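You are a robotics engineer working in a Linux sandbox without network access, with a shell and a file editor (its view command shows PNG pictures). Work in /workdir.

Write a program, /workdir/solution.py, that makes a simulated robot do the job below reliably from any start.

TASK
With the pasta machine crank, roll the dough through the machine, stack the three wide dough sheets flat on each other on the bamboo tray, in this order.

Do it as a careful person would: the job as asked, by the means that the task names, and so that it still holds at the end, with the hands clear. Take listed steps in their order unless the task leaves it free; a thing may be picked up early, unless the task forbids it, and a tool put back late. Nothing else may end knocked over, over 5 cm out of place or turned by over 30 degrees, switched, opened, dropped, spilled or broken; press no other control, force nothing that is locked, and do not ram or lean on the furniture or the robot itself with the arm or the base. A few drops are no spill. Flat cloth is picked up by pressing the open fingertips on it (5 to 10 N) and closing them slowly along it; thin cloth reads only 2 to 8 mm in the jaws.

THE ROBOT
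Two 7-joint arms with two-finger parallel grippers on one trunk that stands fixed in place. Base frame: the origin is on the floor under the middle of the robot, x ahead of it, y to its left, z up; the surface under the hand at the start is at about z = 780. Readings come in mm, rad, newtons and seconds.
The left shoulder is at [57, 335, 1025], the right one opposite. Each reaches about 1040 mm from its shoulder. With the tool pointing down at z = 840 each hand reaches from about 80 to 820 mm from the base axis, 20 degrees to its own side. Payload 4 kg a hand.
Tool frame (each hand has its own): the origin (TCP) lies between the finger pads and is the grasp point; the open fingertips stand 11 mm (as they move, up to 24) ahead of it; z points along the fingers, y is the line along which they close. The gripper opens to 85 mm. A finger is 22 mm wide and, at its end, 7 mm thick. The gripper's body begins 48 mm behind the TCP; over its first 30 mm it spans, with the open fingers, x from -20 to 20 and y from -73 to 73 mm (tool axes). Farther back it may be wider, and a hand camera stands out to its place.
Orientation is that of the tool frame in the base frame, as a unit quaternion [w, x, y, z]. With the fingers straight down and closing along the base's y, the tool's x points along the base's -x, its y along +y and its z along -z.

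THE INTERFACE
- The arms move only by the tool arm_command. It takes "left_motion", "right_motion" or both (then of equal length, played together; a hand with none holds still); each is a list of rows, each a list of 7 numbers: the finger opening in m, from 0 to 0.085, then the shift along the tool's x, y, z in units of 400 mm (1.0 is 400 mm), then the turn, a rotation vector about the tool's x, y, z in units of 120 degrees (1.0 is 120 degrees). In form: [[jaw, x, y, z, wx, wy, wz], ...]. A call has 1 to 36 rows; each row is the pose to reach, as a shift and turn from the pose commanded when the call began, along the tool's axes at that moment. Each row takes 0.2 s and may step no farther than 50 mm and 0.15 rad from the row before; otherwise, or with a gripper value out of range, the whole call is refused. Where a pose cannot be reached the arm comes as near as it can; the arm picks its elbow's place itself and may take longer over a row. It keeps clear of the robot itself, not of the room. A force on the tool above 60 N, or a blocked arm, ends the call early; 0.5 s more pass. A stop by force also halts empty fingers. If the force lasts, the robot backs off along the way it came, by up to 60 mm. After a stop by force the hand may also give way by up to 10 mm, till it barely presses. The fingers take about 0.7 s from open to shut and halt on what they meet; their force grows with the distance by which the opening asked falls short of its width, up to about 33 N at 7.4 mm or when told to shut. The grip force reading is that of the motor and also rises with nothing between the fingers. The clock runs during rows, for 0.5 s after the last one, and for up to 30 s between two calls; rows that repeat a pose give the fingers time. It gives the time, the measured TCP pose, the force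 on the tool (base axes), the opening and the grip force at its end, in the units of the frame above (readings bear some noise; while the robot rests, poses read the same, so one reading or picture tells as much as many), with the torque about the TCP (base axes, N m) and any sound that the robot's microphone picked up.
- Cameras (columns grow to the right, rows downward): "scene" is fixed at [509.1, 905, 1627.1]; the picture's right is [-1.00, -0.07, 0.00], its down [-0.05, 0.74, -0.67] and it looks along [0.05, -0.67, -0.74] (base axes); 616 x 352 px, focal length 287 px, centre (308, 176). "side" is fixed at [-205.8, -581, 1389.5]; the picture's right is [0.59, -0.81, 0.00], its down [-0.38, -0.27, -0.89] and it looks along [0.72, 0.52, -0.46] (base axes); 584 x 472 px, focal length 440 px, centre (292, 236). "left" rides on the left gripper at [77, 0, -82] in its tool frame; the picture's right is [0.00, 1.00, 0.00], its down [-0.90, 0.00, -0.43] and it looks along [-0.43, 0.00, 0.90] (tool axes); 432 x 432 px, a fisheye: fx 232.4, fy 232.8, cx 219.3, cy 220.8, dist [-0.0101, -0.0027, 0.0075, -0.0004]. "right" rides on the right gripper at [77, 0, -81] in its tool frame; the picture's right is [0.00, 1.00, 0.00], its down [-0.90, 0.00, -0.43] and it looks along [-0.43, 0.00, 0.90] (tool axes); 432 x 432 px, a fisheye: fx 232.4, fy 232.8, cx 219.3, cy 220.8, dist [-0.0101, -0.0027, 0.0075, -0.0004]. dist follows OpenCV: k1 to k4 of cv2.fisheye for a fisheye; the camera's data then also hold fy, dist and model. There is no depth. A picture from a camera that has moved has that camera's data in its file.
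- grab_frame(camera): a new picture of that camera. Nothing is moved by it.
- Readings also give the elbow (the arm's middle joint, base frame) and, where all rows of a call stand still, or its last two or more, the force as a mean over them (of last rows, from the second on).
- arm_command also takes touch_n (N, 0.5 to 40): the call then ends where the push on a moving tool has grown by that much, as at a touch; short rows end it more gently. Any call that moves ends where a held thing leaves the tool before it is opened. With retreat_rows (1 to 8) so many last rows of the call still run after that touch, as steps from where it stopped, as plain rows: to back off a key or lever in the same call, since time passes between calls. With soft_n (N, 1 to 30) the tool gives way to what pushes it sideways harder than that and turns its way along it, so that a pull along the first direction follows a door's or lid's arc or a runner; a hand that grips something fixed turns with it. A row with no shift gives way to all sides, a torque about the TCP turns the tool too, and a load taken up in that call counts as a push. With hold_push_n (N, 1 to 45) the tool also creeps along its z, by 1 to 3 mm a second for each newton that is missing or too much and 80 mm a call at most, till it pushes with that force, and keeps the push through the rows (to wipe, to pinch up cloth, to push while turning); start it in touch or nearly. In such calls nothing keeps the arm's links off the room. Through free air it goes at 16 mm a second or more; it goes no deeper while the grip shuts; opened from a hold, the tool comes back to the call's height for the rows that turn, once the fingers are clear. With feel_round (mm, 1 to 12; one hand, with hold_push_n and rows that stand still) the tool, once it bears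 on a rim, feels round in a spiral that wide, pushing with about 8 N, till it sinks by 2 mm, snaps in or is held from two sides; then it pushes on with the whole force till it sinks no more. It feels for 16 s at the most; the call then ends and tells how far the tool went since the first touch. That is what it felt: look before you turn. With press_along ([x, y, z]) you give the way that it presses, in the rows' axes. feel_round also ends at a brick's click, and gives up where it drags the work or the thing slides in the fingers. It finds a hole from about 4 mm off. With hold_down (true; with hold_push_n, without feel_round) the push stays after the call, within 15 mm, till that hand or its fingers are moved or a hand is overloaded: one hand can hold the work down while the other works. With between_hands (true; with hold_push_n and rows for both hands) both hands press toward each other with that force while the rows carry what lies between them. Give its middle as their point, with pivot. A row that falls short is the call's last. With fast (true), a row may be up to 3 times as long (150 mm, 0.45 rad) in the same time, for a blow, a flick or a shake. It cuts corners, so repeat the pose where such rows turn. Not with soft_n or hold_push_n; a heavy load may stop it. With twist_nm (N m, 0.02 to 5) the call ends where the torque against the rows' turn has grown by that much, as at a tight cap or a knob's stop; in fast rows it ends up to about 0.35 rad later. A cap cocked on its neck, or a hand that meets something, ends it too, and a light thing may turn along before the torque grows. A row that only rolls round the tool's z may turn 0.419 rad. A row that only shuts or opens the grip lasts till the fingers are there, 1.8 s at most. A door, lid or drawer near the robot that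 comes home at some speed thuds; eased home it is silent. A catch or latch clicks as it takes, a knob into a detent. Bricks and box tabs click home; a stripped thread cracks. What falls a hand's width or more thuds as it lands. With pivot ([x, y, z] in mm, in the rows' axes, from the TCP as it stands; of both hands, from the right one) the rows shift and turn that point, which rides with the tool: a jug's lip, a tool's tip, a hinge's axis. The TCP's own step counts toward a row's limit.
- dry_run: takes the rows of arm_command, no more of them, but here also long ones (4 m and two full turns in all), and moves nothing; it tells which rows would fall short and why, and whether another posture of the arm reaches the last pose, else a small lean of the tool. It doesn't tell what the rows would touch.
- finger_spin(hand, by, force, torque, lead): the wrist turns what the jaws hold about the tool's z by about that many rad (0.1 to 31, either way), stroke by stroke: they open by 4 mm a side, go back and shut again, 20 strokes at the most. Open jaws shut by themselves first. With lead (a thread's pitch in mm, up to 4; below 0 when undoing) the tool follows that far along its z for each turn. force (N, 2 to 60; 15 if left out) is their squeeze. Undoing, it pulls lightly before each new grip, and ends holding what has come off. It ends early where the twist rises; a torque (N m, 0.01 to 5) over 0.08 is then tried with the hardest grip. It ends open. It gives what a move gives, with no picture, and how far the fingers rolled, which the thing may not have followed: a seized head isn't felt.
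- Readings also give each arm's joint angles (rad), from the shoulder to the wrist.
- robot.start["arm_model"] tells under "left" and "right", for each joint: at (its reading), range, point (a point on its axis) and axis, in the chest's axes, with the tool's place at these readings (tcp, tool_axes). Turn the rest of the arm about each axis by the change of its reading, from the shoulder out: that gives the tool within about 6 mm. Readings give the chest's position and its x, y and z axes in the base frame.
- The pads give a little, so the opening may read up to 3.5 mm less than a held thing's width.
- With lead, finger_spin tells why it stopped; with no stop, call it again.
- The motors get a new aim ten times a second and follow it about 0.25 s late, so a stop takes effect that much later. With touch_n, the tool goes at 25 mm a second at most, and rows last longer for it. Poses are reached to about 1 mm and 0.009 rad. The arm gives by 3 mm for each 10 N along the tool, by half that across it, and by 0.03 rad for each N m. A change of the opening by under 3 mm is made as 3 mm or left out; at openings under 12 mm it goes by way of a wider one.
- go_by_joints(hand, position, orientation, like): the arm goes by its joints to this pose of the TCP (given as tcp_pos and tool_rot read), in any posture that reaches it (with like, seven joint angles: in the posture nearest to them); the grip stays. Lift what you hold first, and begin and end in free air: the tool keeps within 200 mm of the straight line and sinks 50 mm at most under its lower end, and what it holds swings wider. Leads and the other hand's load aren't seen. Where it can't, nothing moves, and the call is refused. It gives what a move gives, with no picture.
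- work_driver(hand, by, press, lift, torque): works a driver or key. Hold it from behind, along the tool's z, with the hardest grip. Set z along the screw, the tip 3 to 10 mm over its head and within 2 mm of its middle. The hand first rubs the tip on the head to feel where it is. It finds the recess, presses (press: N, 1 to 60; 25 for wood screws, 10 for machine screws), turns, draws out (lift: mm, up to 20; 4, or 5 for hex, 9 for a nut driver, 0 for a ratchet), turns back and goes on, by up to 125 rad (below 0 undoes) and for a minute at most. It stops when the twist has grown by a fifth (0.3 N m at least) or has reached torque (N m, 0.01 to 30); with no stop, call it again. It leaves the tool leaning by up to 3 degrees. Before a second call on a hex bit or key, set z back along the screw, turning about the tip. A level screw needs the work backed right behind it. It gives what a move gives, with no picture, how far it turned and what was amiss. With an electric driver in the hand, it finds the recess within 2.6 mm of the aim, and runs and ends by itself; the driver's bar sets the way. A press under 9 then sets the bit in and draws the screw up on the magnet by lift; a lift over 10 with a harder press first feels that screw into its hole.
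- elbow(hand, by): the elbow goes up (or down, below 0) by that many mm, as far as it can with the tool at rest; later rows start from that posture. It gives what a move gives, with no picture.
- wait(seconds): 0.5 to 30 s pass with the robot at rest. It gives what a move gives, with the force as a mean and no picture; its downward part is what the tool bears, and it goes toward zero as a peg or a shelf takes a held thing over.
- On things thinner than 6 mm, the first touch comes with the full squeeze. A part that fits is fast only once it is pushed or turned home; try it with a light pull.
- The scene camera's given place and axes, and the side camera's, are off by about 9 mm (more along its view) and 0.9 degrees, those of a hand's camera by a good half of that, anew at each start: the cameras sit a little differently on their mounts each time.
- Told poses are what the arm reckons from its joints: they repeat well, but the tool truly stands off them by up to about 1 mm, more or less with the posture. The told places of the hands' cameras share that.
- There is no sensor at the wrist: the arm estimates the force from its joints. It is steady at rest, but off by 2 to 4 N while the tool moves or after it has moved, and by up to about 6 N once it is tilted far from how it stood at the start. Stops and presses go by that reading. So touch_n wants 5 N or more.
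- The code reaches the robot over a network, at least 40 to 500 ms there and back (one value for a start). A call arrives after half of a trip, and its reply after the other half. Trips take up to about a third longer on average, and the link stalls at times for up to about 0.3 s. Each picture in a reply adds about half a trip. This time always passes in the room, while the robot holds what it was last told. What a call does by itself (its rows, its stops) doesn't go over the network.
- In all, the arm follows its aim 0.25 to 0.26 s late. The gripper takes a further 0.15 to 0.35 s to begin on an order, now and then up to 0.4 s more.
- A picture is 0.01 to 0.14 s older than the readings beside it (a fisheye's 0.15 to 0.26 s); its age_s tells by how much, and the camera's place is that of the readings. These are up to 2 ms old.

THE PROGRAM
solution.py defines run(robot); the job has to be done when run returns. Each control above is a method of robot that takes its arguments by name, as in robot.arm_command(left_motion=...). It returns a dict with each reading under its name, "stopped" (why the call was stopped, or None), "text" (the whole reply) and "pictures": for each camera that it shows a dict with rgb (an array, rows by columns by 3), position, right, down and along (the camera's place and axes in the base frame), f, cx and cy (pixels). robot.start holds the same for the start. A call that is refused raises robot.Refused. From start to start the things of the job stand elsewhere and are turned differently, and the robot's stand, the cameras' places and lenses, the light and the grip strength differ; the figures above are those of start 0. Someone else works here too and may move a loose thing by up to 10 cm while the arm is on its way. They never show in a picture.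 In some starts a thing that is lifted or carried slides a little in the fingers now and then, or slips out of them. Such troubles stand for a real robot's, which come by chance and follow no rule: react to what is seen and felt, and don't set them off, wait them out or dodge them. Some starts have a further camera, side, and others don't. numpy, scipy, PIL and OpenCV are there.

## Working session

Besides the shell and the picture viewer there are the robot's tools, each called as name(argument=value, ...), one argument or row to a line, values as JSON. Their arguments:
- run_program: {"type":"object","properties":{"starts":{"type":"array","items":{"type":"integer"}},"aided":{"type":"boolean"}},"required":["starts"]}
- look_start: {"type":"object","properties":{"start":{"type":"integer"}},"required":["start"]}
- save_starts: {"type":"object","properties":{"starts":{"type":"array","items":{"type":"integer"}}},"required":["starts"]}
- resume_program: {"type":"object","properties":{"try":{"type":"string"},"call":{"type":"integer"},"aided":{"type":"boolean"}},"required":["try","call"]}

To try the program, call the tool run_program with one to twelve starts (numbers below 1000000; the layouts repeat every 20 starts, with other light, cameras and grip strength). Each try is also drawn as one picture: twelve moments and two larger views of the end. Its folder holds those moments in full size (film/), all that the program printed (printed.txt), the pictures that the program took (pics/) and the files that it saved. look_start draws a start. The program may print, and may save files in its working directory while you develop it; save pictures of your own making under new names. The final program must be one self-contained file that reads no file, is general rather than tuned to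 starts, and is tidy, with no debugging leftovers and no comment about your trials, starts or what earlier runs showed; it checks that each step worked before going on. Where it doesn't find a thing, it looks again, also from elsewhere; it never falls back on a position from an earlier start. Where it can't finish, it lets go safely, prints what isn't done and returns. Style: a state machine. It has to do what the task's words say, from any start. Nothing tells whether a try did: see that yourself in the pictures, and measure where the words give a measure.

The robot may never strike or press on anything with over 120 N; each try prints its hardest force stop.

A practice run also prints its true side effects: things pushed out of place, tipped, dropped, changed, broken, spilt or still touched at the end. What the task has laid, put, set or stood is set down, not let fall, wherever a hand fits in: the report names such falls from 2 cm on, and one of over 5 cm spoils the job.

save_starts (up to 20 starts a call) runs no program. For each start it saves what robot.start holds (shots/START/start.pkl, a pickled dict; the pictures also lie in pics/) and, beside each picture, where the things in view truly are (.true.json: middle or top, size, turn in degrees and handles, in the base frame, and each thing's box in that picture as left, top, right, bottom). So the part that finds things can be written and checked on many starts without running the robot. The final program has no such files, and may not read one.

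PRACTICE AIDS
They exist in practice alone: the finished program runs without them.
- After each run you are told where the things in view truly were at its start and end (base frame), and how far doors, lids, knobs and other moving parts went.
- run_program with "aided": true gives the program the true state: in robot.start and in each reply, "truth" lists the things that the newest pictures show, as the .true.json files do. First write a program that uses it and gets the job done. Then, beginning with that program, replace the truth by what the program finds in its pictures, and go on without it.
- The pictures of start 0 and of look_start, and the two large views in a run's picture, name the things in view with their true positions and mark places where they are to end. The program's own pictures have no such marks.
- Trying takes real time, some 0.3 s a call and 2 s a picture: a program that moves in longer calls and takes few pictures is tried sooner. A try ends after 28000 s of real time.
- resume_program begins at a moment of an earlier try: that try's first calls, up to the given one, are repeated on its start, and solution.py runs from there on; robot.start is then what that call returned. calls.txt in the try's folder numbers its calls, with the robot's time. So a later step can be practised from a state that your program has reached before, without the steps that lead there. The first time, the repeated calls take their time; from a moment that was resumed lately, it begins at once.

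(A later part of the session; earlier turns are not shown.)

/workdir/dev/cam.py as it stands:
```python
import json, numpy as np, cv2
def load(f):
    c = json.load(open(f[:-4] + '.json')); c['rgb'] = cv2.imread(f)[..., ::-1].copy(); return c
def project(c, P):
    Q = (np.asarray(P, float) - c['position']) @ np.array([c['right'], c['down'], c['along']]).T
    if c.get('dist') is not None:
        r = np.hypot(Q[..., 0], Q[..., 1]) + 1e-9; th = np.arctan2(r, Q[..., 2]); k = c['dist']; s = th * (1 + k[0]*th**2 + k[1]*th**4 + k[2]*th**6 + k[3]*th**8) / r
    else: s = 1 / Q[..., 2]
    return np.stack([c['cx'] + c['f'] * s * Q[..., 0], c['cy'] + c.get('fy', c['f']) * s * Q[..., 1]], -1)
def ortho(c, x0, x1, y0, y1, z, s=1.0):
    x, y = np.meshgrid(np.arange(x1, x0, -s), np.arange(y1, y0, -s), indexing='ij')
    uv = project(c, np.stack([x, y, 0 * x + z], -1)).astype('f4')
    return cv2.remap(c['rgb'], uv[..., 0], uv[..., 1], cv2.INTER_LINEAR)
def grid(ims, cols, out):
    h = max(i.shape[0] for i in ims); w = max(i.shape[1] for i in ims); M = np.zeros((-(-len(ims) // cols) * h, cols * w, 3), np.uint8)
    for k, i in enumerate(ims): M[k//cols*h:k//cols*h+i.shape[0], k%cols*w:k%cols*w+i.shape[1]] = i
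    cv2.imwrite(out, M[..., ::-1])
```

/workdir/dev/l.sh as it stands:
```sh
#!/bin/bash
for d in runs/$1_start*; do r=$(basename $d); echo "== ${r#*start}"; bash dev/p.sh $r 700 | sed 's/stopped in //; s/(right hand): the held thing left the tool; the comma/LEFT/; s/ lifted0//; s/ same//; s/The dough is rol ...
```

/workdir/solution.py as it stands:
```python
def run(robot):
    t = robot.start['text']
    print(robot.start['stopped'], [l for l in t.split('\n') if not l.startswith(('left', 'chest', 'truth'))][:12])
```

```bash
cd /workdir && sed -n 520,860p dev/main.py; cat dev/p.sh dev/ends.py; nproc
```

```text
        arm.camera_offset = arm.camera_offset + offset
        return handle, unit(np.mean(directions, axis=0))

    def view_machine(self, hub):
        pose = Pose(hub + self.machine @ [170, 60, 150], self.machine @ CAMERA_IN, WIDE_OPEN)
        self.right.move(pose, pose)
        return self.right.look()

    def find_crank(self):
        for near in self.handle_leads():
            sighting = self.sight_handle(near)
            if sighting is None:
                continue
            handle, shaft = sighting
            if self.hub is None:
                self.machine = np.column_stack([shaft, np.cross(Z, shaft), Z])
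                aside = np.sqrt(max(CRANK_RADIUS ** 2 - (handle[2] - SHAFT_HEIGHT) ** 2, 0))
                hubs = [at_height(handle + side * aside * self.machine[:, 1], SHAFT_HEIGHT) for side in (-1, 1)]
                self.hub = next((hub for hub in hubs
                                 if dough_piece_at(self.view_machine(hub), hub + self.machine @ FEED)), None)
            if self.hub is not None:
                shaft = self.machine[:, 0]
                self.spoke = CRANK_RADIUS * unit(handle - self.hub - (handle - self.hub) @ shaft * shaft)
                return self.turn_crank
        raise Trouble('the pasta machine with its dough was not found')

    def turn_crank(self):
        """One whole turn. The hand rolls with the handle for a stroke, then opens a little and rolls back."""
        arm, shaft = self.right, self.machine[:, 0]
        upright = self.machine @ CAMERA_IN
        leaning = turn(shaft, -18) @ upright

        def on_handle(angle, jaw, roll=0.0, back=0.0):
            axes = turn(shaft, roll) @ leaning
            return Pose(self.hub + turn(shaft, angle + roll) @ self.spoke - back * axes[:, 2], axes, jaw)

        def above(pose):
            return Pose(at_height(pose.tcp, SHAFT_HEIGHT + 150), upright, pose.jaw)

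        arm.swing(above(on_handle(0, 50)), elbow_y=self.hub[1] + 330)
        arm.move(on_handle(0, 50, back=70))
        turned = 0
        going = arm.attempt(on_handle(0, 44), step=15)
        while going and turned < 360:
            going = (arm.play([on_handle(turned, 12, roll) for roll in np.linspace(0, STROKE, 6)])
                     and 16 < arm.measured.jaw < 30)
            if going:
                outward = unit(arm.aim.tcp - self.hub)
                self.hub = self.hub + 0.6 * ((arm.measured.tcp - arm.aim.tcp) @ outward) * outward
                turned += STROKE
                going = arm.attempt(arm.aim._replace(jaw=34), on_handle(turned, 34))
        arm.jaws(50)
        clear = arm.aim._replace(tcp=arm.aim.tcp - 60 * arm.aim.axes[:, 2])
        arm.move(clear, above(clear))
        if not going:
            return self.again(self.find_crank, 'the crank could not be turned')
        self.turns += 1
        return self.check_rolled

    def check_rolled(self):
        """The dough has left the feed and lies at the outlet; a second turn frees its tail from the rollers."""
        if self.turns >= 2:
            picture = self.view_machine(self.hub)
            waiting, out = (dough_piece_at(picture, self.hub + self.machine @ place) for place in (FEED, OUTLET))
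            self.rolled = out and not waiting
        return self.choose_spot if self.rolled or self.turns == MOST_TURNS else self.turn_crank

    # Stacking

    def tray_leads(self):
        for picture in self.room_views():
            if (middle := spot_tray(picture)) is not None:
                yield middle
        for y in (450, 250, 650):
            yield np.array([650, y, TRAY_FLOOR])

    def sight_tray(self):
        for near in self.tray_leads():
            self.left.swing(self.left.over(at_height(near - [90, 45, 0], TABLE + 250), WIDE_OPEN))
            self.tray_view = self.left.look()
            if tray := find_tray(self.tray_view, near):
                return tray
        raise Trouble('the bamboo tray was not found')

    def choose_spot(self):
        """The stack is to lie in the corner nearest to the right arm, pointing away from its shoulder."""
        self.tray = corner, axes = self.sight_tray()
        inset = np.clip(TIP_REACH - 190 - apart(corner, self.right.shoulder), 85, 120)
        self.spot = corner + inset * axes @ unit(X + Y)
        self.way = unit(level(self.spot - self.right.shoulder))
        if self.stacked:
            stack = find_stack(self.tray_view, self.spot, self.way)
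            if stack is None:
                raise Trouble('the stack was not found again on the tray')
            self.spot, self.way = at_height(stack.head + 28 * stack.axis, TRAY_FLOOR), stack.axis
        if apart(self.spot, self.right.shoulder) > TIP_REACH - 100:
            raise Trouble('the tray is too far away to lay a sheet flat on it')
        return self.find_sheet

    def sheet_leads(self):
        """Places from which to look for sheets: around the likeliest one, then between the machine and the tray."""
        likely = (self.sheet.head + self.sheet.tail) / 2 if self.sheet else np.array([680, self.hub[1] + 220, TABLE])
        for shift in (30 * Y, 120 * Y, 60 * X - 40 * Y):
            yield likely + shift
        for x in (680, 500):
            for y in np.arange(self.hub[1] + 220, self.tray.corner[1], 180):
                yield np.array([x, y, TABLE])

    def table_about(self, near):
        """A view of the table that leaves out the machine, the rolled dough and the tray."""
        plan = Plan(self.right.look(), at_height(near, TABLE + THICKNESS), 260)
        plan.rgb[((plan.points - self.hub) @ self.machine[:, 1] < OUTLET[1])
                 | (apart(plan.points, self.hub + self.machine @ OUTLET) < 70)
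                 | ((plan.points - self.tray.corner) @ self.tray.axes > -45).all(axis=-1)] = 0
        return plan

    def close_view(self):
        """The table as seen from straight above the end of the sheet that is pinched."""
        arm, (head, tail, axis) = self.right, self.sheet
        pose = arm.over(head + 50 * axis - 40 * np.cross(axis, Z) + 120 * Z, WIDE_OPEN, yaw_of(axis))
        arm.move(pose, pose)
        return self.table_about((head + tail) / 2)

    def find_sheet(self):
        """Takes the nearest sheet. Glare may hide one, so it looks from other places while any is missing."""
        arm, sheets = self.right, []
        for views, near in enumerate(self.sheet_leads(), 1):
            pose = arm.over(at_height(near, CLEAR), WIDE_OPEN)
            if angle_between(arm.aim.axes, pose.axes) > 2:
                arm.swing(arm.over(at_height(near, CLEAR + 70), WIDE_OPEN))
            arm.move(pose, pose)
            sheets = max(sheets, find_sheets(self.table_about(near), self.way), key=len)
            if len(sheets) >= (SHEET_COUNT - self.stacked if views < 3 else 1):
                self.sheet = min(sheets, key=lambda sheet: apart(sheet.tail, arm.shoulder))
                return self.confirm_sheet
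        raise Trouble('no further sheet was found')

    def confirm_sheet(self):
        """A last look, as someone may have moved the sheet."""
        plan, (head, _, axis) = self.close_view(), self.sheet
        if dough_cover(plan, head + 8 * axis, axis, 100) > 0.9 and dough_cover(plan, head - 28 * axis, axis, 20) < 0.3:
            self.fold = head + (PINCH_INSET + PINCH_SHIFT) * axis
            return self.pinch
        return self.again(self.find_sheet, 'a sheet was not where it had been seen')

    def at_fold(self, jaw, height, along=0.0):
        """The pose with the lowest corner of the fingertips that high above the table."""
        arm, axis = self.right, self.sheet.axis
        axes = arm.over(self.fold, jaw, yaw_of(axis), arm.tilt_for(self.fold + 8 * Z, WRIST_REACH + 7)).axes
        return by_tips(self.fold + along * axis + (height + abs(axes[2, :2]) @ [11, 7]) * Z, axes, jaw)

    def pinch(self):
        """Presses the open fingertips on the sheet and closes them slowly, so that a fold rises between them."""
        arm, axis = self.right, self.sheet.axis

        def fingers(jaw, height):
            return self.at_fold(jaw, height, -PINCH_SHIFT * (jaw - 8) / (PINCH_SPAN - 8))

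        hover = arm.over(self.fold - PINCH_SHIFT * axis + 45 * Z, PINCH_SPAN, yaw_of(axis))
        arm.move(hover, hover)
        arm.move(fingers(PINCH_SPAN, 7), step=20)
        arm.attempt(fingers(PINCH_SPAN, -6), step=2, touch_n=5)
        height = arm.measured.tcp[2] - fingers(PINCH_SPAN, 0).tcp[2]
        arm.play([fingers(jaw, height) for jaw in np.linspace(PINCH_SPAN, 8, 16)[1:]],
                 hold_push_n=6, press_along=(-arm.aim.axes[2]).tolist())
        arm.play([fingers(8, 3.5)] * 2)
        return self.watch_tray

    def watch_tray(self):
        """Makes sure that nobody has moved the tray. Then the left hand stands aside and watches the stack."""
        if not unchanged(self.tray_view, self.left.look(), self.on_stack(70, 0)):
            self.choose_spot()
        pose = by_tips(self.spot + [-70, 250, 190], turn(X, -32) @ CAMERA_OUT, WIDE_OPEN)
        self.left.move(pose, pose)
        self.tray_view = self.left.look()
        return self.grip

    def grip(self):
        """Tightens no more than it must, as a hard grip makes the dough cling to the fingers. From then on it
        asks for just under the opening reached, so that the fingers stay as they are."""
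        arm, gap = self.right, 5.8
        for _ in range(7):
            arm.jaws(gap + 6.5)
            arm.jaws(gap)
            if arm.squeeze > 1.2 and arm.measured.jaw < 5.3:
                arm.play([arm.aim._replace(jaw=max(arm.measured.jaw - 0.6, LEAST_GAP))] * 4)
                if 1 < arm.squeeze < 8 and arm.measured.jaw > LEAST_GAP - 0.5:
                    return self.lift
            if arm.squeeze < 3:
                gap = max(gap - 0.7, LEAST_GAP)
        return self.regrip

    def lift(self):
        arm, axis, yaw = self.right, self.sheet.axis, yaw_of(self.sheet.axis)
        peel = [(self.fold + along * axis + up * Z, yaw, 18) for along, up in PEEL]
        if arm.glide(yaw, peel) and self.holds_sheet():
            return self.carry
        arm.glide(yaw, [station for station in peel[:0:-1] if station[0][2] < arm.tips[2]]
                  + [(self.fold + 3 * axis + 24 * Z, yaw, 18)])
        return self.regrip

    def holds_sheet(self):
        """The force on so soft a thing is close to the reading's noise, so a low reading is taken again."""
        for _ in range(3):
            if self.right.squeeze > 0.35:
                return True
            self.right.play([self.right.aim])
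        return False

    def regrip(self):
        """Lets go of the fold, and takes it again if the sheet still lies as it did."""
        arm, axis = self.right, self.sheet.axis
        hover = arm.over(self.fold + 70 * Z, 34, yaw_of(axis))
        arm.jaws(34)
        arm.move(hover, step=15)
        start_over = self.again(self.find_sheet, 'a sheet could not be picked up', limit=4)
        if dough_cover(self.close_view(), self.fold, axis, 90) < 0.85:
            return start_over
        arm.move(hover, hover, hover, self.at_fold(34, 25), step=20)
        arm.attempt(self.at_fold(34, 3.5), step=4, touch_n=5)
        arm.play([arm.aim._replace(jaw=jaw) for jaw in np.linspace(34, 8, 9)])
        return self.watch_tray

    def carry(self):
        """Peels the sheet off, carries it hanging and lets its tail trail onto the stack, all in one go:
        dough stretches for as long as it hangs."""
        arm, axis = self.right, self.sheet.axis
        first, last = yaw_of(axis), yaw_of(self.way)
        hang = apart(self.sheet.tail, self.fold) + 4
        farthest = min(TIP_REACH - apart(self.on_stack(0, 0), arm.shoulder), hang + 45)
        airborne = self.fold + (hang - 42) * axis + hang * Z
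        arrival = self.on_stack(farthest, hang + 30)
        course = unit(level(arrival - airborne))
        stations = [(airborne, first, 42),
                    (at_height(airborne + 125 * course, CRUISE), 0.7 * first + 0.3 * last, 70),
                    (at_height(arrival - 270 * course, CRUISE), 0.2 * first + 0.8 * last, 70),
                    (arrival, last, 56),
                    (self.on_stack(farthest - 10, hang + 18), last, 12),
                    (self.on_stack(hang - 55, hang - 25), last, 22),
                    (self.on_stack(*PEEL[-1]), last, 18)]
        if arm.glide(first, stations, fast=True):
            return self.lay
        if not arm.lost_load:
            raise Trouble('the right arm was held up while it carried a sheet')
        arm.jaws(WIDE_OPEN)
        arm.move(arm.over(at_height(arm.tips, max(arm.tips[2], CLEAR)), WIDE_OPEN, first))
        return self.again(self.find_sheet, 'a sheet slipped out on the way', limit=2)

    def on_stack(self, along, up, across=0.0):
        """A place reckoned from where the fold of the sheet in work is to lie."""
        return (self.spot + (along + self.stacked * STAGGER) * self.way + across * np.cross(Z, self.way)
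                + (up + self.stacked * THICKNESS) * Z)

    def lay(self):
        """The more the hand is tilted, the farther it draws back first, so that the short end is not tucked under."""
        arm, yaw = self.right, yaw_of(self.way)
        extra, pile = 0.45 * arm.tilt_for(self.spot), 2 * self.stacked
        curve = [(18 - 0.3 * extra, 52), (5 - 0.9 * extra, 34), (1 - extra, 26 + pile),
                 (-1 - 0.45 * extra, 16 + pile), (-2, 9 + pile)]
        arm.glide(yaw, [(self.on_stack(along, up), yaw, 16 if up > 33 else 5) for along, up in curve])
        return self.release

    def release(self):
        """Opens and rises in an arc over the sheet, while the left hand's camera checks that no dough comes along."""
        arm, yaw = self.right, yaw_of(self.way)
        arm.jaws(22)
        laid_view = self.left.look()
        arm.move(*(arm.over(self.on_stack(along, up), 22, yaw) for along, up in RISE), step=12)
        if lifted_area(self.tray_view, laid_view, self.left.look(), arm.tips) > 150:
            return self.again(self.free_fingers, 'a sheet clings to the fingers')
        back = arm.shoulder + 520 * self.way
        arm.move(arm.over(self.on_stack(-40, 140), 40, yaw), arm.over(at_height(back, CLEAR + 40), WIDE_OPEN, yaw),
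                 arm.over(at_height(self.fold - 60 * X, CLEAR), WIDE_OPEN))
        return self.flatten

    def free_fingers(self):
        """Sets the clinging dough down again and slides the fingertips apart on it."""
        arm, yaw = self.right, yaw_of(self.way)
        arm.move(*(arm.over(self.on_stack(along, up), 22, yaw) for along, up in [*RISE[::-1], (-2, 18)]), step=12)
        arm.attempt(arm.over(self.on_stack(-2, -8), 22, yaw), step=2, touch_n=5)
        arm.jaws(45)
        return self.release

    def flatten(self):
        """The left fingertips, turned across the sheet, pat the fold down from its ends to its middle."""
        arm, yaw = self.left, yaw_of(self.way) + 90
        crest, low = -3 - 0.2 * self.right.tilt_for(self.spot), 4.5 + self.stacked
        arm.move(arm.over(self.on_stack(crest, 120), 50, yaw), arm.over(self.on_stack(crest, 40), 50, yaw))
        for jaw in (50, 14):
            raised, down = (arm.over(self.on_stack(crest, up), jaw, yaw) for up in (34, low))
            arm.move(raised, raised, raised, down, down, raised, step=6)
        return self.check_stack

    def check_stack(self):
        arm = self.left
        pose = arm.over(self.on_stack(60, 130, 15), WIDE_OPEN, yaw_of(self.way))
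        arm.move(arm.aim._replace(tcp=arm.aim.tcp + 30 * Z), pose, pose)
        self.tray_view = arm.look()
        length, width = measure_stack(self.tray_view, self.on_stack(0, THICKNESS), self.way)
        self.stacked += 1
        if not (130 < length < 250 and width < 85):
            self.faults.append(f'sheet {self.stacked} does not lie flat and in line on the stack')
        return self.find_sheet if self.stacked < SHEET_COUNT else self.stand_clear

    # Ending

    def stand_clear(self):
        self.left.move(self.left.over(at_height(self.spot + [-100, 150, 0], CRUISE), WIDE_OPEN))

    def let_go(self):
        """Sets down whatever is held, opens the fingers and raises both hands."""
        for arm in (self.right, self.left):
            try:
                if arm.measured.jaw < 8:
                    fall = max(0, arm.tips[2] - TRAY_FLOOR - 10)
                    arm.attempt(arm.aim._replace(tcp=arm.aim.tcp - fall * Z), step=5, touch_n=5)
                arm.jaws(max(arm.measured.jaw, 40))
                rise = max(0, CLEAR + 60 - arm.tips[2])
                arm.attempt(arm.aim._replace(tcp=arm.aim.tcp + rise * Z), step=15)
            except self.robot.Refused as refusal:
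                self.faults.append(str(refusal))

    def report(self):
        if not self.rolled:
            self.faults.append('the dough was not seen to come through the machine')
        if self.stacked < SHEET_COUNT:
            self.faults.append(f'only {self.stacked} of {SHEET_COUNT} sheets are stacked')
        print('Not done: ' + '; '.join(self.faults) if self.faults else 'The dough is rolled and the sheets are stacked.')


def run(robot):
    Job(robot).run()
#!/bin/bash
grep -v "^ *$" runs/$1/printed.txt | sed 's/  */ /g; s/\[ /[/g; s/, /,/g' | cut -c1-${2:-200}
import sys,glob,json,numpy as np,cv2; sys.path.insert(0,'dev')
from cam import load,grid
# usage: ends.py nviews run...   -> the close left-hand views of the stack
n=int(sys.argv[1]); ims=[]
for r in sys.argv[2:]:
    F=[f[:-5]+'.png' for f in sorted(glob.glob(f'runs/{r}/pics/*_left.json')) if json.load(open(f))['position'][2]<1030]
    F=F[-n:]
    for k in range(n):
        im=load(F[k])['rgb'][70:270,60:380].copy() if k<len(F) else np.zeros((200,320,3),np.uint8)
        im=cv2.resize(im,None,fx=1.2,fy=1.2,interpolation=cv2.INTER_CUBIC)
        cv2.putText(im,r,(3,12),0,0.45,(255,255,255),1); ims.append(im)
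grid(ims,3,'/tmp/a.png')
2
```

```bash
cd /workdir && cat dev/main.py dev/wrap.py > solution.py && python3 -m pyflakes solution.py
```

```text
python3.13: No module named pyflakes
```

run_program(
  starts=[61,62,65,68,70,80,83,89],
  aided=true,
)

```text
start 61: the program ran to its end; ended at 82 s after 47 calls; force stops 0; side effects: none; picture: runs/031_start61/film.png
truly, at the start (base frame, mm): pasta machine crank middle [503.0, -495.0, 871.0], turned to -0.0 degrees (shut 0.0, open 360.0); flattened dough piece middle [532.0, -547.0, 901.0]; dough sheet middle [804.0, -276.0, 782.0]; dough sheet middle [740.0, -286.0, 782.0]; dough sheet middle [676.0, -285.0, 782.0]; bamboo tray middle [636.0, 440.0, 796.0], turned -83.0 degrees; purple spatula middle [522.0, -296.0, 784.0], turned -151.0 degrees; dough lump middle [616.0, 74.0, 827.0]; floury dough bowl middle [608.0, 58.0, 827.0], turned -90.0 degrees; plain roller middle [566.0, -548.0, 880.0], turned to -0.0 degrees (shut 0.0, open 360.0); thickness dial middle [668.0, -536.0, 880.0], turned to 45.0 degrees (shut 0.0, open 270.0); left wide noodle roller middle [563.0, -600.0, 887.0], turned to 0.0 degrees (shut 0.0, open 360.0); right wide noodle roller middle [562.0, -617.0, 887.0], turned to 0.0 degrees (shut 0.0, open 360.0); left fine noodle roller middle [561.0, -635.0, 887.0], turned to 0.0 degrees (shut 0.0, open 360.0); dough ball middle [797.0, 105.0, 797.0]
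truly, at the end (base frame, mm): pasta machine crank middle [503.0, -495.0, 871.0], turned to -0.0 degrees (shut 0.0, open 360.0); flattened dough piece middle [532.0, -547.0, 901.0]; dough sheet middle [804.0, -276.0, 782.0]; dough sheet middle [740.0, -286.0, 782.0]; dough sheet middle [676.0, -285.0, 782.0]; bamboo tray middle [636.0, 440.0, 796.0], turned -83.0 degrees; purple spatula middle [522.0, -296.0, 784.0], turned -151.0 degrees; dough lump middle [616.0, 74.0, 827.0]; floury dough bowl middle [608.0, 58.0, 827.0], turned -90.0 degrees; plain roller middle [566.0, -548.0, 880.0], turned to -0.0 degrees (shut 0.0, open 360.0); dough ball middle [797.0, 105.0, 797.0]
truly, parts that move: pasta machine crank turns from 0 (shut) to 360 (open) degrees: -0 at the start, -0 to -0 on the way, -0 at the end; plain roller turns from 0 (shut) to 360 (open) degrees: -0 at the start, -0 to -0 on the way, -0 at the end; thickness dial turns from 0 (shut) to 270 (open) degrees: 45 at the start, 45 to 45 on the way, 45 at the end; left wide noodle roller turns from 0 (shut) to 360 (open) degrees: 0 at the start, 0 to 0 on the way, 0 at the end; right wide noodle roller turns from 0 (shut) to 360 (open) degrees: 0 at the start, 0 to 0 on the way, 0 at the end; left fine noodle roller turns from 0 (shut) to 360 (open) degrees: 0 at the start, 0 to 0 on the way, 0 at the end; right fine noodle roller turns from 0 (shut) to 360 (open) degrees: 0 at the start, 0 to 0 on the way, 0 at the end

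start 62: the program ran to its end; ended at 116 s after 49 calls; force stops 0; side effects: none; picture: runs/031_start62/film.png
truly, at the start (base frame, mm): pasta machine crank middle [503.0, -495.0, 871.0], turned to -0.0 degrees (shut 0.0, open 360.0); flattened dough piece middle [532.0, -547.0, 901.0]; dough sheet middle [804.0, -276.0, 782.0]; dough sheet middle [740.0, -286.0, 782.0]; dough sheet middle [676.0, -285.0, 782.0]; bamboo tray middle [645.0, 463.0, 796.0], turned -94.0 degrees; dough lump middle [616.0, 74.0, 827.0]; floury dough bowl middle [608.0, 58.0, 827.0], turned -90.0 degrees; purple spatula middle [522.0, -296.0, 784.0], turned -151.0 degrees; plain roller middle [566.0, -548.0, 880.0], turned to -0.0 degrees (shut 0.0, open 360.0); rested dough strip middle [762.0, 314.0, 791.0], its own corners [[681.0, 337.0, 791.0], [678.0, 309.0, 791.0], [843.0, 291.0, 790.0], [846.0, 320.0, 791.0]], 100% lying open; dough ball middle [797.0, 105.0, 797.0]; left wide noodle roller middle [563.0, -600.0, 887.0], turned to 0.0 degrees (shut 0.0, open 360.0); thickness dial middle [668.0, -536.0, 880.0], turned to 45.0 degrees (shut 0.0, open 270.0); dough ball middle [811.0, 57.0, 797.0]; right wide noodle roller middle [562.0, -617.0, 887.0], turned to 0.0 degrees (shut 0.0, open 360.0)
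truly, at the end (base frame, mm): pasta machine crank middle [503.0, -495.0, 871.0], turned to -0.0 degrees (shut 0.0, open 360.0); flattened dough piece middle [532.0, -547.0, 901.0]; dough sheet middle [804.0, -276.0, 782.0]; dough sheet middle [740.0, -286.0, 782.0]; dough sheet middle [676.0, -285.0, 782.0]; bamboo tray middle [645.0, 463.0, 796.0], turned -94.0 degrees; dough lump middle [616.0, 74.0, 827.0]; floury dough bowl middle [608.0, 58.0, 827.0], turned -90.0 degrees; rested dough strip middle [762.0, 314.0, 791.0], its own corners [[681.0, 337.0, 791.0], [678.0, 309.0, 791.0], [843.0, 291.0, 790.0], [846.0, 320.0, 791.0]], 100% lying open; dough ball middle [797.0, 105.0, 797.0]; dough ball middle [811.0, 57.0, 797.0]; rested dough strip middle [776.0, 351.0, 791.0], its own corners [[702.0, 370.0, 791.0], [701.0, 344.0, 790.0], [849.0, 333.0, 790.0], [850.0, 359.0, 790.0]], 100% lying open; rested dough strip middle [763.0, 390.0, 791.0], its own corners [[675.0, 410.0, 790.0], [674.0, 380.0, 791.0], [851.0, 370.0, 791.0], [852.0, 401.0, 791.0]], 100% lying open; dough ball middle [853.0, 111.0, 796.0]; purple spatula middle [522.0, -296.0, 784.0], turned -151.0 degrees; dough ball middle [859.0, 54.0, 795.0]
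truly, parts that move: pasta machine crank turns from 0 (shut) to 360 (open) degrees: -0 at the start, -0 to -0 on the way, -0 at the end; plain roller turns from 0 (shut) to 360 (open) degrees: -0 at the start, -0 to -0 on the way, -0 at the end; left wide noodle roller turns from 0 (shut) to 360 (open) degrees: 0 at the start, 0 to 0 on the way, 0 at the end; thickness dial turns from 0 (shut) to 270 (open) degrees: 45 at the start, 45 to 45 on the way, 45 at the end; right wide noodle roller turns from 0 (shut) to 360 (open) degrees: 0 at the start, 0 to 0 on the way, 0 at the end; left fine noodle roller turns from 0 (shut) to 360 (open) degrees: 0 at the start, 0 to 0 on the way, 0 at the end; right fine noodle roller turns from 0 (shut) to 360 (open) degrees: 0 at the start, 0 to 0 on the way, 0 at the end

start 65: the program ran to its end; ended at 87 s after 47 calls; force stops 0; side effects: none; picture: runs/031_start65/film.png
truly, at the start (base frame, mm): pasta machine crank middle [503.0, -595.0, 871.0], turned to -0.0 degrees (shut 0.0, open 360.0); flattened dough piece middle [532.0, -647.0, 901.0]; dough sheet middle [804.0, -376.0, 782.0]; dough sheet middle [740.0, -386.0, 782.0]; dough sheet middle [676.0, -385.0, 782.0]; bamboo tray middle [678.0, 338.0, 796.0], turned -87.0 degrees; floury dough bowl middle [608.0, -42.0, 827.0], turned -90.0 degrees; dough lump middle [616.0, -26.0, 827.0]; purple spatula middle [522.0, -396.0, 784.0], turned -151.0 degrees; plain roller middle [566.0, -648.0, 880.0], turned to -0.0 degrees (shut 0.0, open 360.0)
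truly, at the end (base frame, mm): pasta machine crank middle [503.0, -595.0, 871.0], turned to -0.0 degrees (shut 0.0, open 360.0); flattened dough piece middle [532.0, -647.0, 901.0]; dough sheet middle [804.0, -376.0, 782.0]; dough sheet middle [740.0, -386.0, 782.0]; dough sheet middle [676.0, -385.0, 782.0]; bamboo tray middle [678.0, 338.0, 796.0], turned -87.0 degrees; floury dough bowl middle [608.0, -42.0, 827.0], turned -90.0 degrees; dough lump middle [616.0, -26.0, 827.0]; purple spatula middle [522.0, -396.0, 784.0], turned -151.0 degrees; dough ball middle [811.0, -43.0, 797.0]
truly, parts that move: pasta machine crank turns from 0 (shut) to 360 (open) degrees: -0 at the start, -0 to -0 on the way, -0 at the end; plain roller turns from 0 (shut) to 360 (open) degrees: -0 at the start, -0 to -0 on the way, -0 at the end; right wide noodle roller turns from 0 (shut) to 360 (open) degrees: 0 at the start, 0 to 0 on the way, 0 at the end; left fine noodle roller turns from 0 (shut) to 360 (open) degrees: 0 at the start, 0 to 0 on the way, 0 at the end; right fine noodle roller turns from 0 (shut) to 360 (open) degrees: 0 at the start, 0 to 0 on the way, 0 at the end; thickness dial turns from 0 (shut) to 270 (open) degrees: 45 at the start, 45 to 45 on the way, 45 at the end; left wide noodle roller turns from 0 (shut) to 360 (open) degrees: 0 at the start, 0 to 0 on the way, 0 at the end

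start 68: the program ran to its end; ended at 106 s after 55 calls; force stops 0; side effects: none; picture: runs/031_start68/film.png
truly, at the start (base frame, mm): pasta machine crank middle [503.0, -445.0, 871.0], turned to -0.0 degrees (shut 0.0, open 360.0); flattened dough piece middle [532.0, -497.0, 901.0]; dough sheet middle [804.0, -226.0, 782.0]; dough sheet middle [740.0, -236.0, 782.0]; dough sheet middle [676.0, -235.0, 782.0]; bamboo tray middle [708.0, 492.0, 796.0], turned -85.0 degrees; purple spatula middle [522.0, -246.0, 784.0], turned -151.0 degrees; plain roller middle [566.0, -498.0, 880.0], turned to -0.0 degrees (shut 0.0, open 360.0); dough lump middle [616.0, 124.0, 827.0]; floury dough bowl middle [608.0, 108.0, 827.0], turned -90.0 degrees; thickness dial middle [668.0, -486.0, 880.0], turned to 45.0 degrees (shut 0.0, open 270.0); left wide noodle roller middle [563.0, -550.0, 887.0], turned to 0.0 degrees (shut 0.0, open 360.0); right wide noodle roller middle [562.0, -567.0, 887.0], turned to 0.0 degrees (shut 0.0, open 360.0); left fine noodle roller middle [561.0, -585.0, 887.0], turned to 0.0 degrees (shut 0.0, open 360.0); right fine noodle roller middle [560.0, -602.0, 887.0], turned to 0.0 degrees (shut 0.0, open 360.0); baking powder lid middle [750.0, -535.0, 884.0], turned 100.0 degrees
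truly, at the end (base frame, mm): pasta machine crank middle [503.0, -445.0, 871.0], turned to -0.0 degrees (shut 0.0, open 360.0); flattened dough piece middle [532.0, -497.0, 901.0]; dough sheet middle [804.0, -226.0, 782.0]; dough sheet middle [740.0, -236.0, 782.0]; dough sheet middle [676.0, -235.0, 782.0]; bamboo tray middle [708.0, 492.0, 796.0], turned -85.0 degrees; floury dough bowl middle [608.0, 108.0, 827.0], turned -90.0 degrees; dough lump middle [616.0, 124.0, 827.0]; purple spatula middle [522.0, -246.0, 784.0], turned -151.0 degrees; dough ball middle [811.0, 107.0, 797.0]; dough ball middle [797.0, 155.0, 797.0]
truly, parts that move: pasta machine crank turns from 0 (shut) to 360 (open) degrees: -0 at the start, -0 to -0 on the way, -0 at the end; plain roller turns from 0 (shut) to 360 (open) degrees: -0 at the start, -0 to -0 on the way, -0 at the end; thickness dial turns from 0 (shut) to 270 (open) degrees: 45 at the start, 45 to 45 on the way, 45 at the end; left wide noodle roller turns from 0 (shut) to 360 (open) degrees: 0 at the start, 0 to 0 on the way, 0 at the end; right wide noodle roller turns from 0 (shut) to 360 (open) degrees: 0 at the start, 0 to 0 on the way, 0 at the end; left fine noodle roller turns from 0 (shut) to 360 (open) degrees: 0 at the start, 0 to 0 on the way, 0 at the end; right fine noodle roller turns from 0 (shut) to 360 (open) degrees: 0 at the start, 0 to 0 on the way, 0 at the end

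start 70: the program ran to its end; ended at 99 s after 49 calls; force stops 0; side effects: none; picture: runs/031_start70/film.png
truly, at the start (base frame, mm): pasta machine crank middle [503.0, -445.0, 871.0], turned to -0.0 degrees (shut 0.0, open 360.0); flattened dough piece middle [532.0, -497.0, 901.0]; dough sheet middle [804.0, -226.0, 782.0]; dough sheet middle [740.0, -236.0, 782.0]; dough sheet middle [676.0, -235.0, 782.0]; bamboo tray middle [733.0, 463.0, 796.0], turned -90.0 degrees; purple spatula middle [522.0, -246.0, 784.0], turned -151.0 degrees; plain roller middle [566.0, -498.0, 880.0], turned to -0.0 degrees (shut 0.0, open 360.0); thickness dial middle [668.0, -486.0, 880.0], turned to 45.0 degrees (shut 0.0, open 270.0); floury dough bowl middle [608.0, 108.0, 827.0], turned -90.0 degrees; left wide noodle roller middle [563.0, -550.0, 887.0], turned to 0.0 degrees (shut 0.0, open 360.0); dough lump middle [616.0, 124.0, 827.0]; right wide noodle roller middle [562.0, -567.0, 887.0], turned to 0.0 degrees (shut 0.0, open 360.0); left fine noodle roller middle [561.0, -585.0, 887.0], turned to 0.0 degrees (shut 0.0, open 360.0); right fine noodle roller middle [560.0, -602.0, 887.0], turned to 0.0 degrees (shut 0.0, open 360.0); baking powder lid middle [750.0, -535.0, 884.0], turned 100.0 degrees
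truly, at the end (base frame, mm): pasta machine crank middle [503.0, -445.0, 871.0], turned to -0.0 degrees (shut 0.0, open 360.0); flattened dough piece middle [532.0, -497.0, 901.0]; dough sheet middle [804.0, -226.0, 782.0]; dough sheet middle [740.0, -236.0, 782.0]; dough sheet middle [676.0, -235.0, 782.0]; bamboo tray middle [733.0, 463.0, 796.0], turned -90.0 degrees; floury dough bowl middle [608.0, 108.0, 827.0], turned -90.0 degrees; dough lump middle [616.0, 124.0, 827.0]; purple spatula middle [522.0, -246.0, 784.0], turned -151.0 degrees; dough ball middle [797.0, 155.0, 797.0]; dough ball middle [811.0, 107.0, 797.0]
truly, parts that move: pasta machine crank turns from 0 (shut) to 360 (open) degrees: -0 at the start, -0 to -0 on the way, -0 at the end; plain roller turns from 0 (shut) to 360 (open) degrees: -0 at the start, -0 to -0 on the way, -0 at the end; thickness dial turns from 0 (shut) to 270 (open) degrees: 45 at the start, 45 to 45 on the way, 45 at the end; left wide noodle roller turns from 0 (shut) to 360 (open) degrees: 0 at the start, 0 to 0 on the way, 0 at the end; right wide noodle roller turns from 0 (shut) to 360 (open) degrees: 0 at the start, 0 to 0 on the way, 0 at the end; left fine noodle roller turns from 0 (shut) to 360 (open) degrees: 0 at the start, 0 to 0 on the way, 0 at the end; right fine noodle roller turns from 0 (shut) to 360 (open) degrees: 0 at the start, 0 to 0 on the way, 0 at the end

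start 80: the program ran to its end; ended at 475 s after 194 calls; force stops 0; side effects: none; picture: runs/031_start80/film.png
truly, at the start (base frame, mm): pasta machine crank middle [503.0, -495.0, 871.0], turned to -0.0 degrees (shut 0.0, open 360.0); flattened dough piece middle [532.0, -547.0, 901.0]; dough sheet middle [804.0, -276.0, 782.0]; dough sheet middle [740.0, -286.0, 782.0]; dough sheet middle [676.0, -285.0, 782.0]; bamboo tray middle [718.0, 457.0, 796.0], turned -88.0 degrees; purple spatula middle [522.0, -296.0, 784.0], turned -151.0 degrees; dough lump middle [616.0, 74.0, 827.0]; floury dough bowl middle [608.0, 58.0, 827.0], turned -90.0 degrees; plain roller middle [566.0, -548.0, 880.0], turned to -0.0 degrees (shut 0.0, open 360.0)
truly, at the end (base frame, mm): pasta machine crank middle [503.0, -495.0, 873.0], turned to 724.0 degrees (shut 0.0, open 360.0); flattened dough piece middle [542.0, -462.0, 789.0]; dough sheet middle [607.0, 410.0, 798.0]; dough sheet middle [598.0, 396.0, 795.0]; dough sheet middle [601.0, 398.0, 792.0]; bamboo tray middle [718.0, 457.0, 796.0], turned -88.0 degrees; thickness dial middle [668.0, -536.0, 880.0], turned to 45.0 degrees (shut 0.0, open 270.0); pepper packet middle [813.0, -526.0, 820.0]; purple spatula middle [522.0, -296.0, 784.0], turned -151.0 degrees; baking powder lid middle [750.0, -585.0, 884.0], turned 100.0 degrees; margarine lid middle [865.0, -563.0, 866.0], turned -65.0 degrees; dough ball middle [864.0, -93.0, 795.0]; baking powder tub middle [750.0, -585.0, 835.0], turned 100.0 degrees; plain roller middle [566.0, -548.0, 880.0], turned to 724.0 degrees (shut 0.0, open 360.0); margarine tub middle [865.0, -563.0, 826.0], turned -65.0 degrees; blue plastic basin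 middle [814.0, -586.0, 829.0], turned -90.0 degrees
truly, parts that move: pasta machine crank turns from 0 (shut) to 360 (open) degrees: -0 at the start, -0 to 724 on the way, 724 at the end; plain roller turns from 0 (shut) to 360 (open) degrees: -0 at the start, -0 to 724 on the way, 724 at the end; left wide noodle roller turns from 0 (shut) to 360 (open) degrees: 0 at the start, 0 to 0 on the way, 0 at the end; right wide noodle roller turns from 0 (shut) to 360 (open) degrees: 0 at the start, 0 to 0 on the way, 0 at the end; left fine noodle roller turns from 0 (shut) to 360 (open) degrees: 0 at the start, 0 to 0 on the way, 0 at the end; right fine noodle roller turns from 0 (shut) to 360 (open) degrees: 0 at the start, 0 to 0 on the way, 0 at the end; thickness dial turns from 0 (shut) to 270 (open) degrees: 45 at the start, 44.9 to 45 on the way, 45 at the end

start 83: the program ran to its end; ended at 113 s after 49 calls; force stops 0; side effects: none; picture: runs/031_start83/film.png
truly, at the start (base frame, mm): pasta machine crank middle [503.0, -445.0, 871.0], turned to -0.0 degrees (shut 0.0, open 360.0); flattened dough piece middle [532.0, -497.0, 901.0]; dough sheet middle [804.0, -226.0, 782.0]; dough sheet middle [740.0, -236.0, 782.0]; dough sheet middle [676.0, -235.0, 782.0]; bamboo tray middle [727.0, 509.0, 796.0], turned -92.0 degrees; dough lump middle [616.0, 124.0, 827.0]; floury dough bowl middle [608.0, 108.0, 827.0], turned -90.0 degrees; purple spatula middle [522.0, -246.0, 784.0], turned -151.0 degrees; plain roller middle [566.0, -498.0, 880.0], turned to -0.0 degrees (shut 0.0, open 360.0); thickness dial middle [668.0, -486.0, 880.0], turned to 45.0 degrees (shut 0.0, open 270.0)
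truly, at the end (base frame, mm): pasta machine crank middle [503.0, -445.0, 871.0], turned to -0.0 degrees (shut 0.0, open 360.0); flattened dough piece middle [532.0, -497.0, 901.0]; dough sheet middle [804.0, -226.0, 782.0]; dough sheet middle [740.0, -236.0, 782.0]; dough sheet middle [676.0, -235.0, 782.0]; bamboo tray middle [727.0, 509.0, 796.0], turned -92.0 degrees; floury dough bowl middle [608.0, 108.0, 827.0], turned -90.0 degrees; dough lump middle [616.0, 124.0, 827.0]; purple spatula middle [522.0, -246.0, 784.0], turned -151.0 degrees; dough ball middle [811.0, 107.0, 797.0]; dough ball middle [797.0, 155.0, 797.0]
truly, parts that move: pasta machine crank turns from 0 (shut) to 360 (open) degrees: -0 at the start, -0 to -0 on the way, -0 at the end; plain roller turns from 0 (shut) to 360 (open) degrees: -0 at the start, -0 to -0 on the way, -0 at the end; thickness dial turns from 0 (shut) to 270 (open) degrees: 45 at the start, 45 to 45 on the way, 45 at the end; right wide noodle roller turns from 0 (shut) to 360 (open) degrees: 0 at the start, 0 to 0 on the way, 0 at the end; left fine noodle roller turns from 0 (shut) to 360 (open) degrees: 0 at the start, 0 to 0 on the way, 0 at the end; right fine noodle roller turns from 0 (shut) to 360 (open) degrees: 0 at the start, 0 to 0 on the way, 0 at the end; left wide noodle roller turns from 0 (shut) to 360 (open) degrees: 0 at the start, 0 to 0 on the way, 0 at the end

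start 89: the program ran to its end; ended at 89 s after 46 calls; force stops 0; side effects: none; picture: runs/031_start89/film.png
truly, at the start (base frame, mm): pasta machine crank middle [503.0, -395.0, 871.0], turned to -0.0 degrees (shut 0.0, open 360.0); flattened dough piece middle [532.0, -447.0, 901.0]; dough sheet middle [804.0, -176.0, 782.0]; dough sheet middle [740.0, -186.0, 782.0]; dough sheet middle [676.0, -185.0, 782.0]; bamboo tray middle [672.0, 536.0, 796.0], turned -86.0 degrees; purple spatula middle [522.0, -196.0, 784.0], turned -151.0 degrees; floury dough bowl middle [608.0, 158.0, 827.0], turned -90.0 degrees; dough lump middle [616.0, 174.0, 827.0]; plain roller middle [566.0, -448.0, 880.0], turned to -0.0 degrees (shut 0.0, open 360.0); left wide noodle roller middle [563.0, -500.0, 887.0], turned to 0.0 degrees (shut 0.0, open 360.0); thickness dial middle [668.0, -436.0, 880.0], turned to 45.0 degrees (shut 0.0, open 270.0); right wide noodle roller middle [562.0, -517.0, 887.0], turned to 0.0 degrees (shut 0.0, open 360.0); left fine noodle roller middle [561.0, -535.0, 887.0], turned to 0.0 degrees (shut 0.0, open 360.0)
truly, at the end (base frame, mm): pasta machine crank middle [503.0, -395.0, 871.0], turned to -0.0 degrees (shut 0.0, open 360.0); flattened dough piece middle [532.0, -447.0, 901.0]; dough sheet middle [804.0, -176.0, 782.0]; dough sheet middle [740.0, -186.0, 782.0]; dough sheet middle [676.0, -185.0, 782.0]; bamboo tray middle [672.0, 536.0, 796.0], turned -86.0 degrees; floury dough bowl middle [608.0, 158.0, 827.0], turned -90.0 degrees; dough lump middle [616.0, 174.0, 827.0]; purple spatula middle [522.0, -196.0, 784.0], turned -151.0 degrees; dough ball middle [811.0, 157.0, 797.0]
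truly, parts that move: pasta machine crank turns from 0 (shut) to 360 (open) degrees: -0 at the start, -0 to -0 on the way, -0 at the end; plain roller turns from 0 (shut) to 360 (open) degrees: -0 at the start, -0 to -0 on the way, -0 at the end; left wide noodle roller turns from 0 (shut) to 360 (open) degrees: 0 at the start, 0 to 0 on the way, 0 at the end; thickness dial turns from 0 (shut) to 270 (open) degrees: 45 at the start, 45 to 45 on the way, 45 at the end; right wide noodle roller turns from 0 (shut) to 360 (open) degrees: 0 at the start, 0 to 0 on the way, 0 at the end; left fine noodle roller turns from 0 (shut) to 360 (open) degrees: 0 at the start, 0 to 0 on the way, 0 at the end; right fine noodle roller turns from 0 (shut) to 360 (open) degrees: 0 at the start, 0 to 0 on the way, 0 at the end
```

```bash
cd /workdir; bash dev/l.sh 031; cut -c1-160 runs/031_start61/calls.txt | head -30; ls runs/031_start61/pics | head -40; cat dev/cam.py; cat dev/m.py
```

```text
== 61
Not done: the pasta machine with its dough was not found; the dough was not seen to come through the machine; only 0 of 3 sheets are stacked
== 62
Not done: the pasta machine with its dough was not found; the dough was not seen to come through the machine; only 0 of 3 sheets are stacked
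== 65
Not done: the pasta machine with its dough was not found; the dough was not seen to come through the machine; only 0 of 3 sheets are stacked
== 68
Not done: the pasta machine with its dough was not found; the dough was not seen to come through the machine; only 0 of 3 sheets are stacked
== 70
Not done: the pasta machine with its dough was not found; the dough was not seen to come through the machine; only 0 of 3 sheets are stacked
== 80
<< row 12 the arm was blocked (forearm on>> piece1 hub [336.2 -509.8 880. ] spoke [4.6 78.9 -25.2] yaw -3.3 cam [-0.9 -2.5 -0.8]
hub [336.3 -508.1 883.5] [364.3] t168.9 wall321
hub [336.3 -508.1 884.6] [724.0] t242.9 wall424
piece0 piece1 tray err [-6.8 9.9] tilt 23
pinch 5.5/2.1 [5.8]5.5/1.6 [5.1]4.1/3.2 lift 3.5/2.6 carry 3.5/1.9 lay 3.5/1.5 #125 rel top21 [-23 -13 158 170] stack[202 59] che top10 [-25 -13 158 170] t334.7 wall663
pinch 6.1/1.0 [5.8]4.3/2.8 lift 4.1/1.7 carry 4.1/1.5 lay 3.5/1.0 #153 rel top20 [-23 -6 159 161] stack[206 57] che top14 [-23 -6 159 161] t402.3 wall883
pinch 6.7/0.8 [5.8]5.5/0.9 [5.1]4.1/2.7 lift 3.5/1.6 carry 3.5/1.3 lay 3.5/1.0 #183 rel top23 [6 9 155 171] stack[206 63] che top17 [7 9 155 171] t471.8 wall1112
OK
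== 83
Not done: the pasta machine with its dough was not found; the dough was not seen to come through the machine; only 0 of 3 sheets are stacked
== 89
Not done: the pasta machine with its dough was not found; the dough was not seen to come through the machine; only 0 of 3 sheets are stacked
1 0.1 s grab_frame
2 14.3 s go_by_joints
3 15.7 s arm_command
4 15.8 s grab_frame
5 17.9 s arm_command
6 18.0 s grab_frame
7 22.6 s arm_command
8 22.7 s grab_frame
9 24.9 s arm_command
10 25.0 s grab_frame
11 25.2 s grab_frame
12 29.8 s go_by_joints
13 31.2 s arm_command
14 31.3 s grab_frame
15 33.4 s arm_command
16 33.5 s grab_frame
17 38.2 s arm_command
18 38.3 s grab_frame
19 40.5 s arm_command
20 40.6 s grab_frame
21 40.7 s grab_frame
22 45.7 s go_by_joints
23 47.1 s arm_command
24 47.2 s grab_frame
25 49.3 s arm_command
26 49.4 s grab_frame
27 54.0 s arm_command
28 54.1 s grab_frame
29 56.3 s arm_command
30 56.4 s grab_frame
000_left.json
000_left.png
000_right.json
000_right.png
000_scene.json
000_scene.png
000_side.json
000_side.png
001_right.json
001_right.png
005_right.json
005_right.png
007_right.json
007_right.png
010_right.json
010_right.png
012_right.json
012_right.png
013_scene.json
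013_scene.png
017_right.json
017_right.png
019_right.json
019_right.png
022_right.json
022_right.png
024_right.json
024_right.png
025_side.json
025_side.png
029_right.json
029_right.png
031_right.json
031_right.png
034_right.json
034_right.png
036_right.json
036_right.png
040_right.json
040_right.png
import json, numpy as np, cv2
def load(f):
    c = json.load(open(f[:-4] + '.json')); c['rgb'] = cv2.imread(f)[..., ::-1].copy(); return c
def project(c, P):
    Q = (np.asarray(P, float) - c['position']) @ np.array([c['right'], c['down'], c['along']]).T
    if c.get('dist') is not None:
        r = np.hypot(Q[..., 0], Q[..., 1]) + 1e-9; th = np.arctan2(r, Q[..., 2]); k = c['dist']; s = th * (1 + k[0]*th**2 + k[1]*th**4 + k[2]*th**6 + k[3]*th**8) / r
    else: s = 1 / Q[..., 2]
    return np.stack([c['cx'] + c['f'] * s * Q[..., 0], c['cy'] + c.get('fy', c['f']) * s * Q[..., 1]], -1)
def ortho(c, x0, x1, y0, y1, z, s=1.0):
    x, y = np.meshgrid(np.arange(x1, x0, -s), np.arange(y1, y0, -s), indexing='ij')
    uv = project(c, np.stack([x, y, 0 * x + z], -1)).astype('f4')
    return cv2.remap(c['rgb'], uv[..., 0], uv[..., 1], cv2.INTER_LINEAR)
def grid(ims, cols, out):
    h = max(i.shape[0] for i in ims); w = max(i.shape[1] for i in ims); M = np.zeros((-(-len(ims) // cols) * h, cols * w, 3), np.uint8)
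    for k, i in enumerate(ims): M[k//cols*h:k//cols*h+i.shape[0], k%cols*w:k%cols*w+i.shape[1]] = i
    cv2.imwrite(out, M[..., ::-1])
#!/usr/bin/env python3
import sys,glob,numpy as np,cv2,os
# usage: m.py out cols scale [crop=x0,y0,x1,y1] files...
out,cols,sc=sys.argv[1],int(sys.argv[2]),float(sys.argv[3]); fs=sys.argv[4:]; crop=None
if fs[0].startswith('crop='): crop=list(map(int,fs[0][5:].split(','))); fs=fs[1:]
ims=[]
for f in fs:
    a=cv2.imread(f)
    if crop: a=a[crop[1]:crop[3],crop[0]:crop[2]]
    a=cv2.resize(a,None,fx=sc,fy=sc,interpolation=cv2.INTER_CUBIC if sc>1 else cv2.INTER_AREA)
    cv2.putText(a,(f.split('/')[1][:3]+':' if f.startswith('runs') else '')+os.path.basename(f)[:-4],(3,12),0,0.4,(255,255,255),1); ims.append(a)
h=max(i.shape[0] for i in ims); w=max(i.shape[1] for i in ims)
rows=(len(ims)+cols-1)//cols; M=np.zeros((rows*h,cols*w,3),np.uint8)
for k,i in enumerate(ims): M[k//cols*h:k//cols*h+i.shape[0],k%cols*w:k%cols*w+i.shape[1]]=i
cv2.imwrite(out,M)
```

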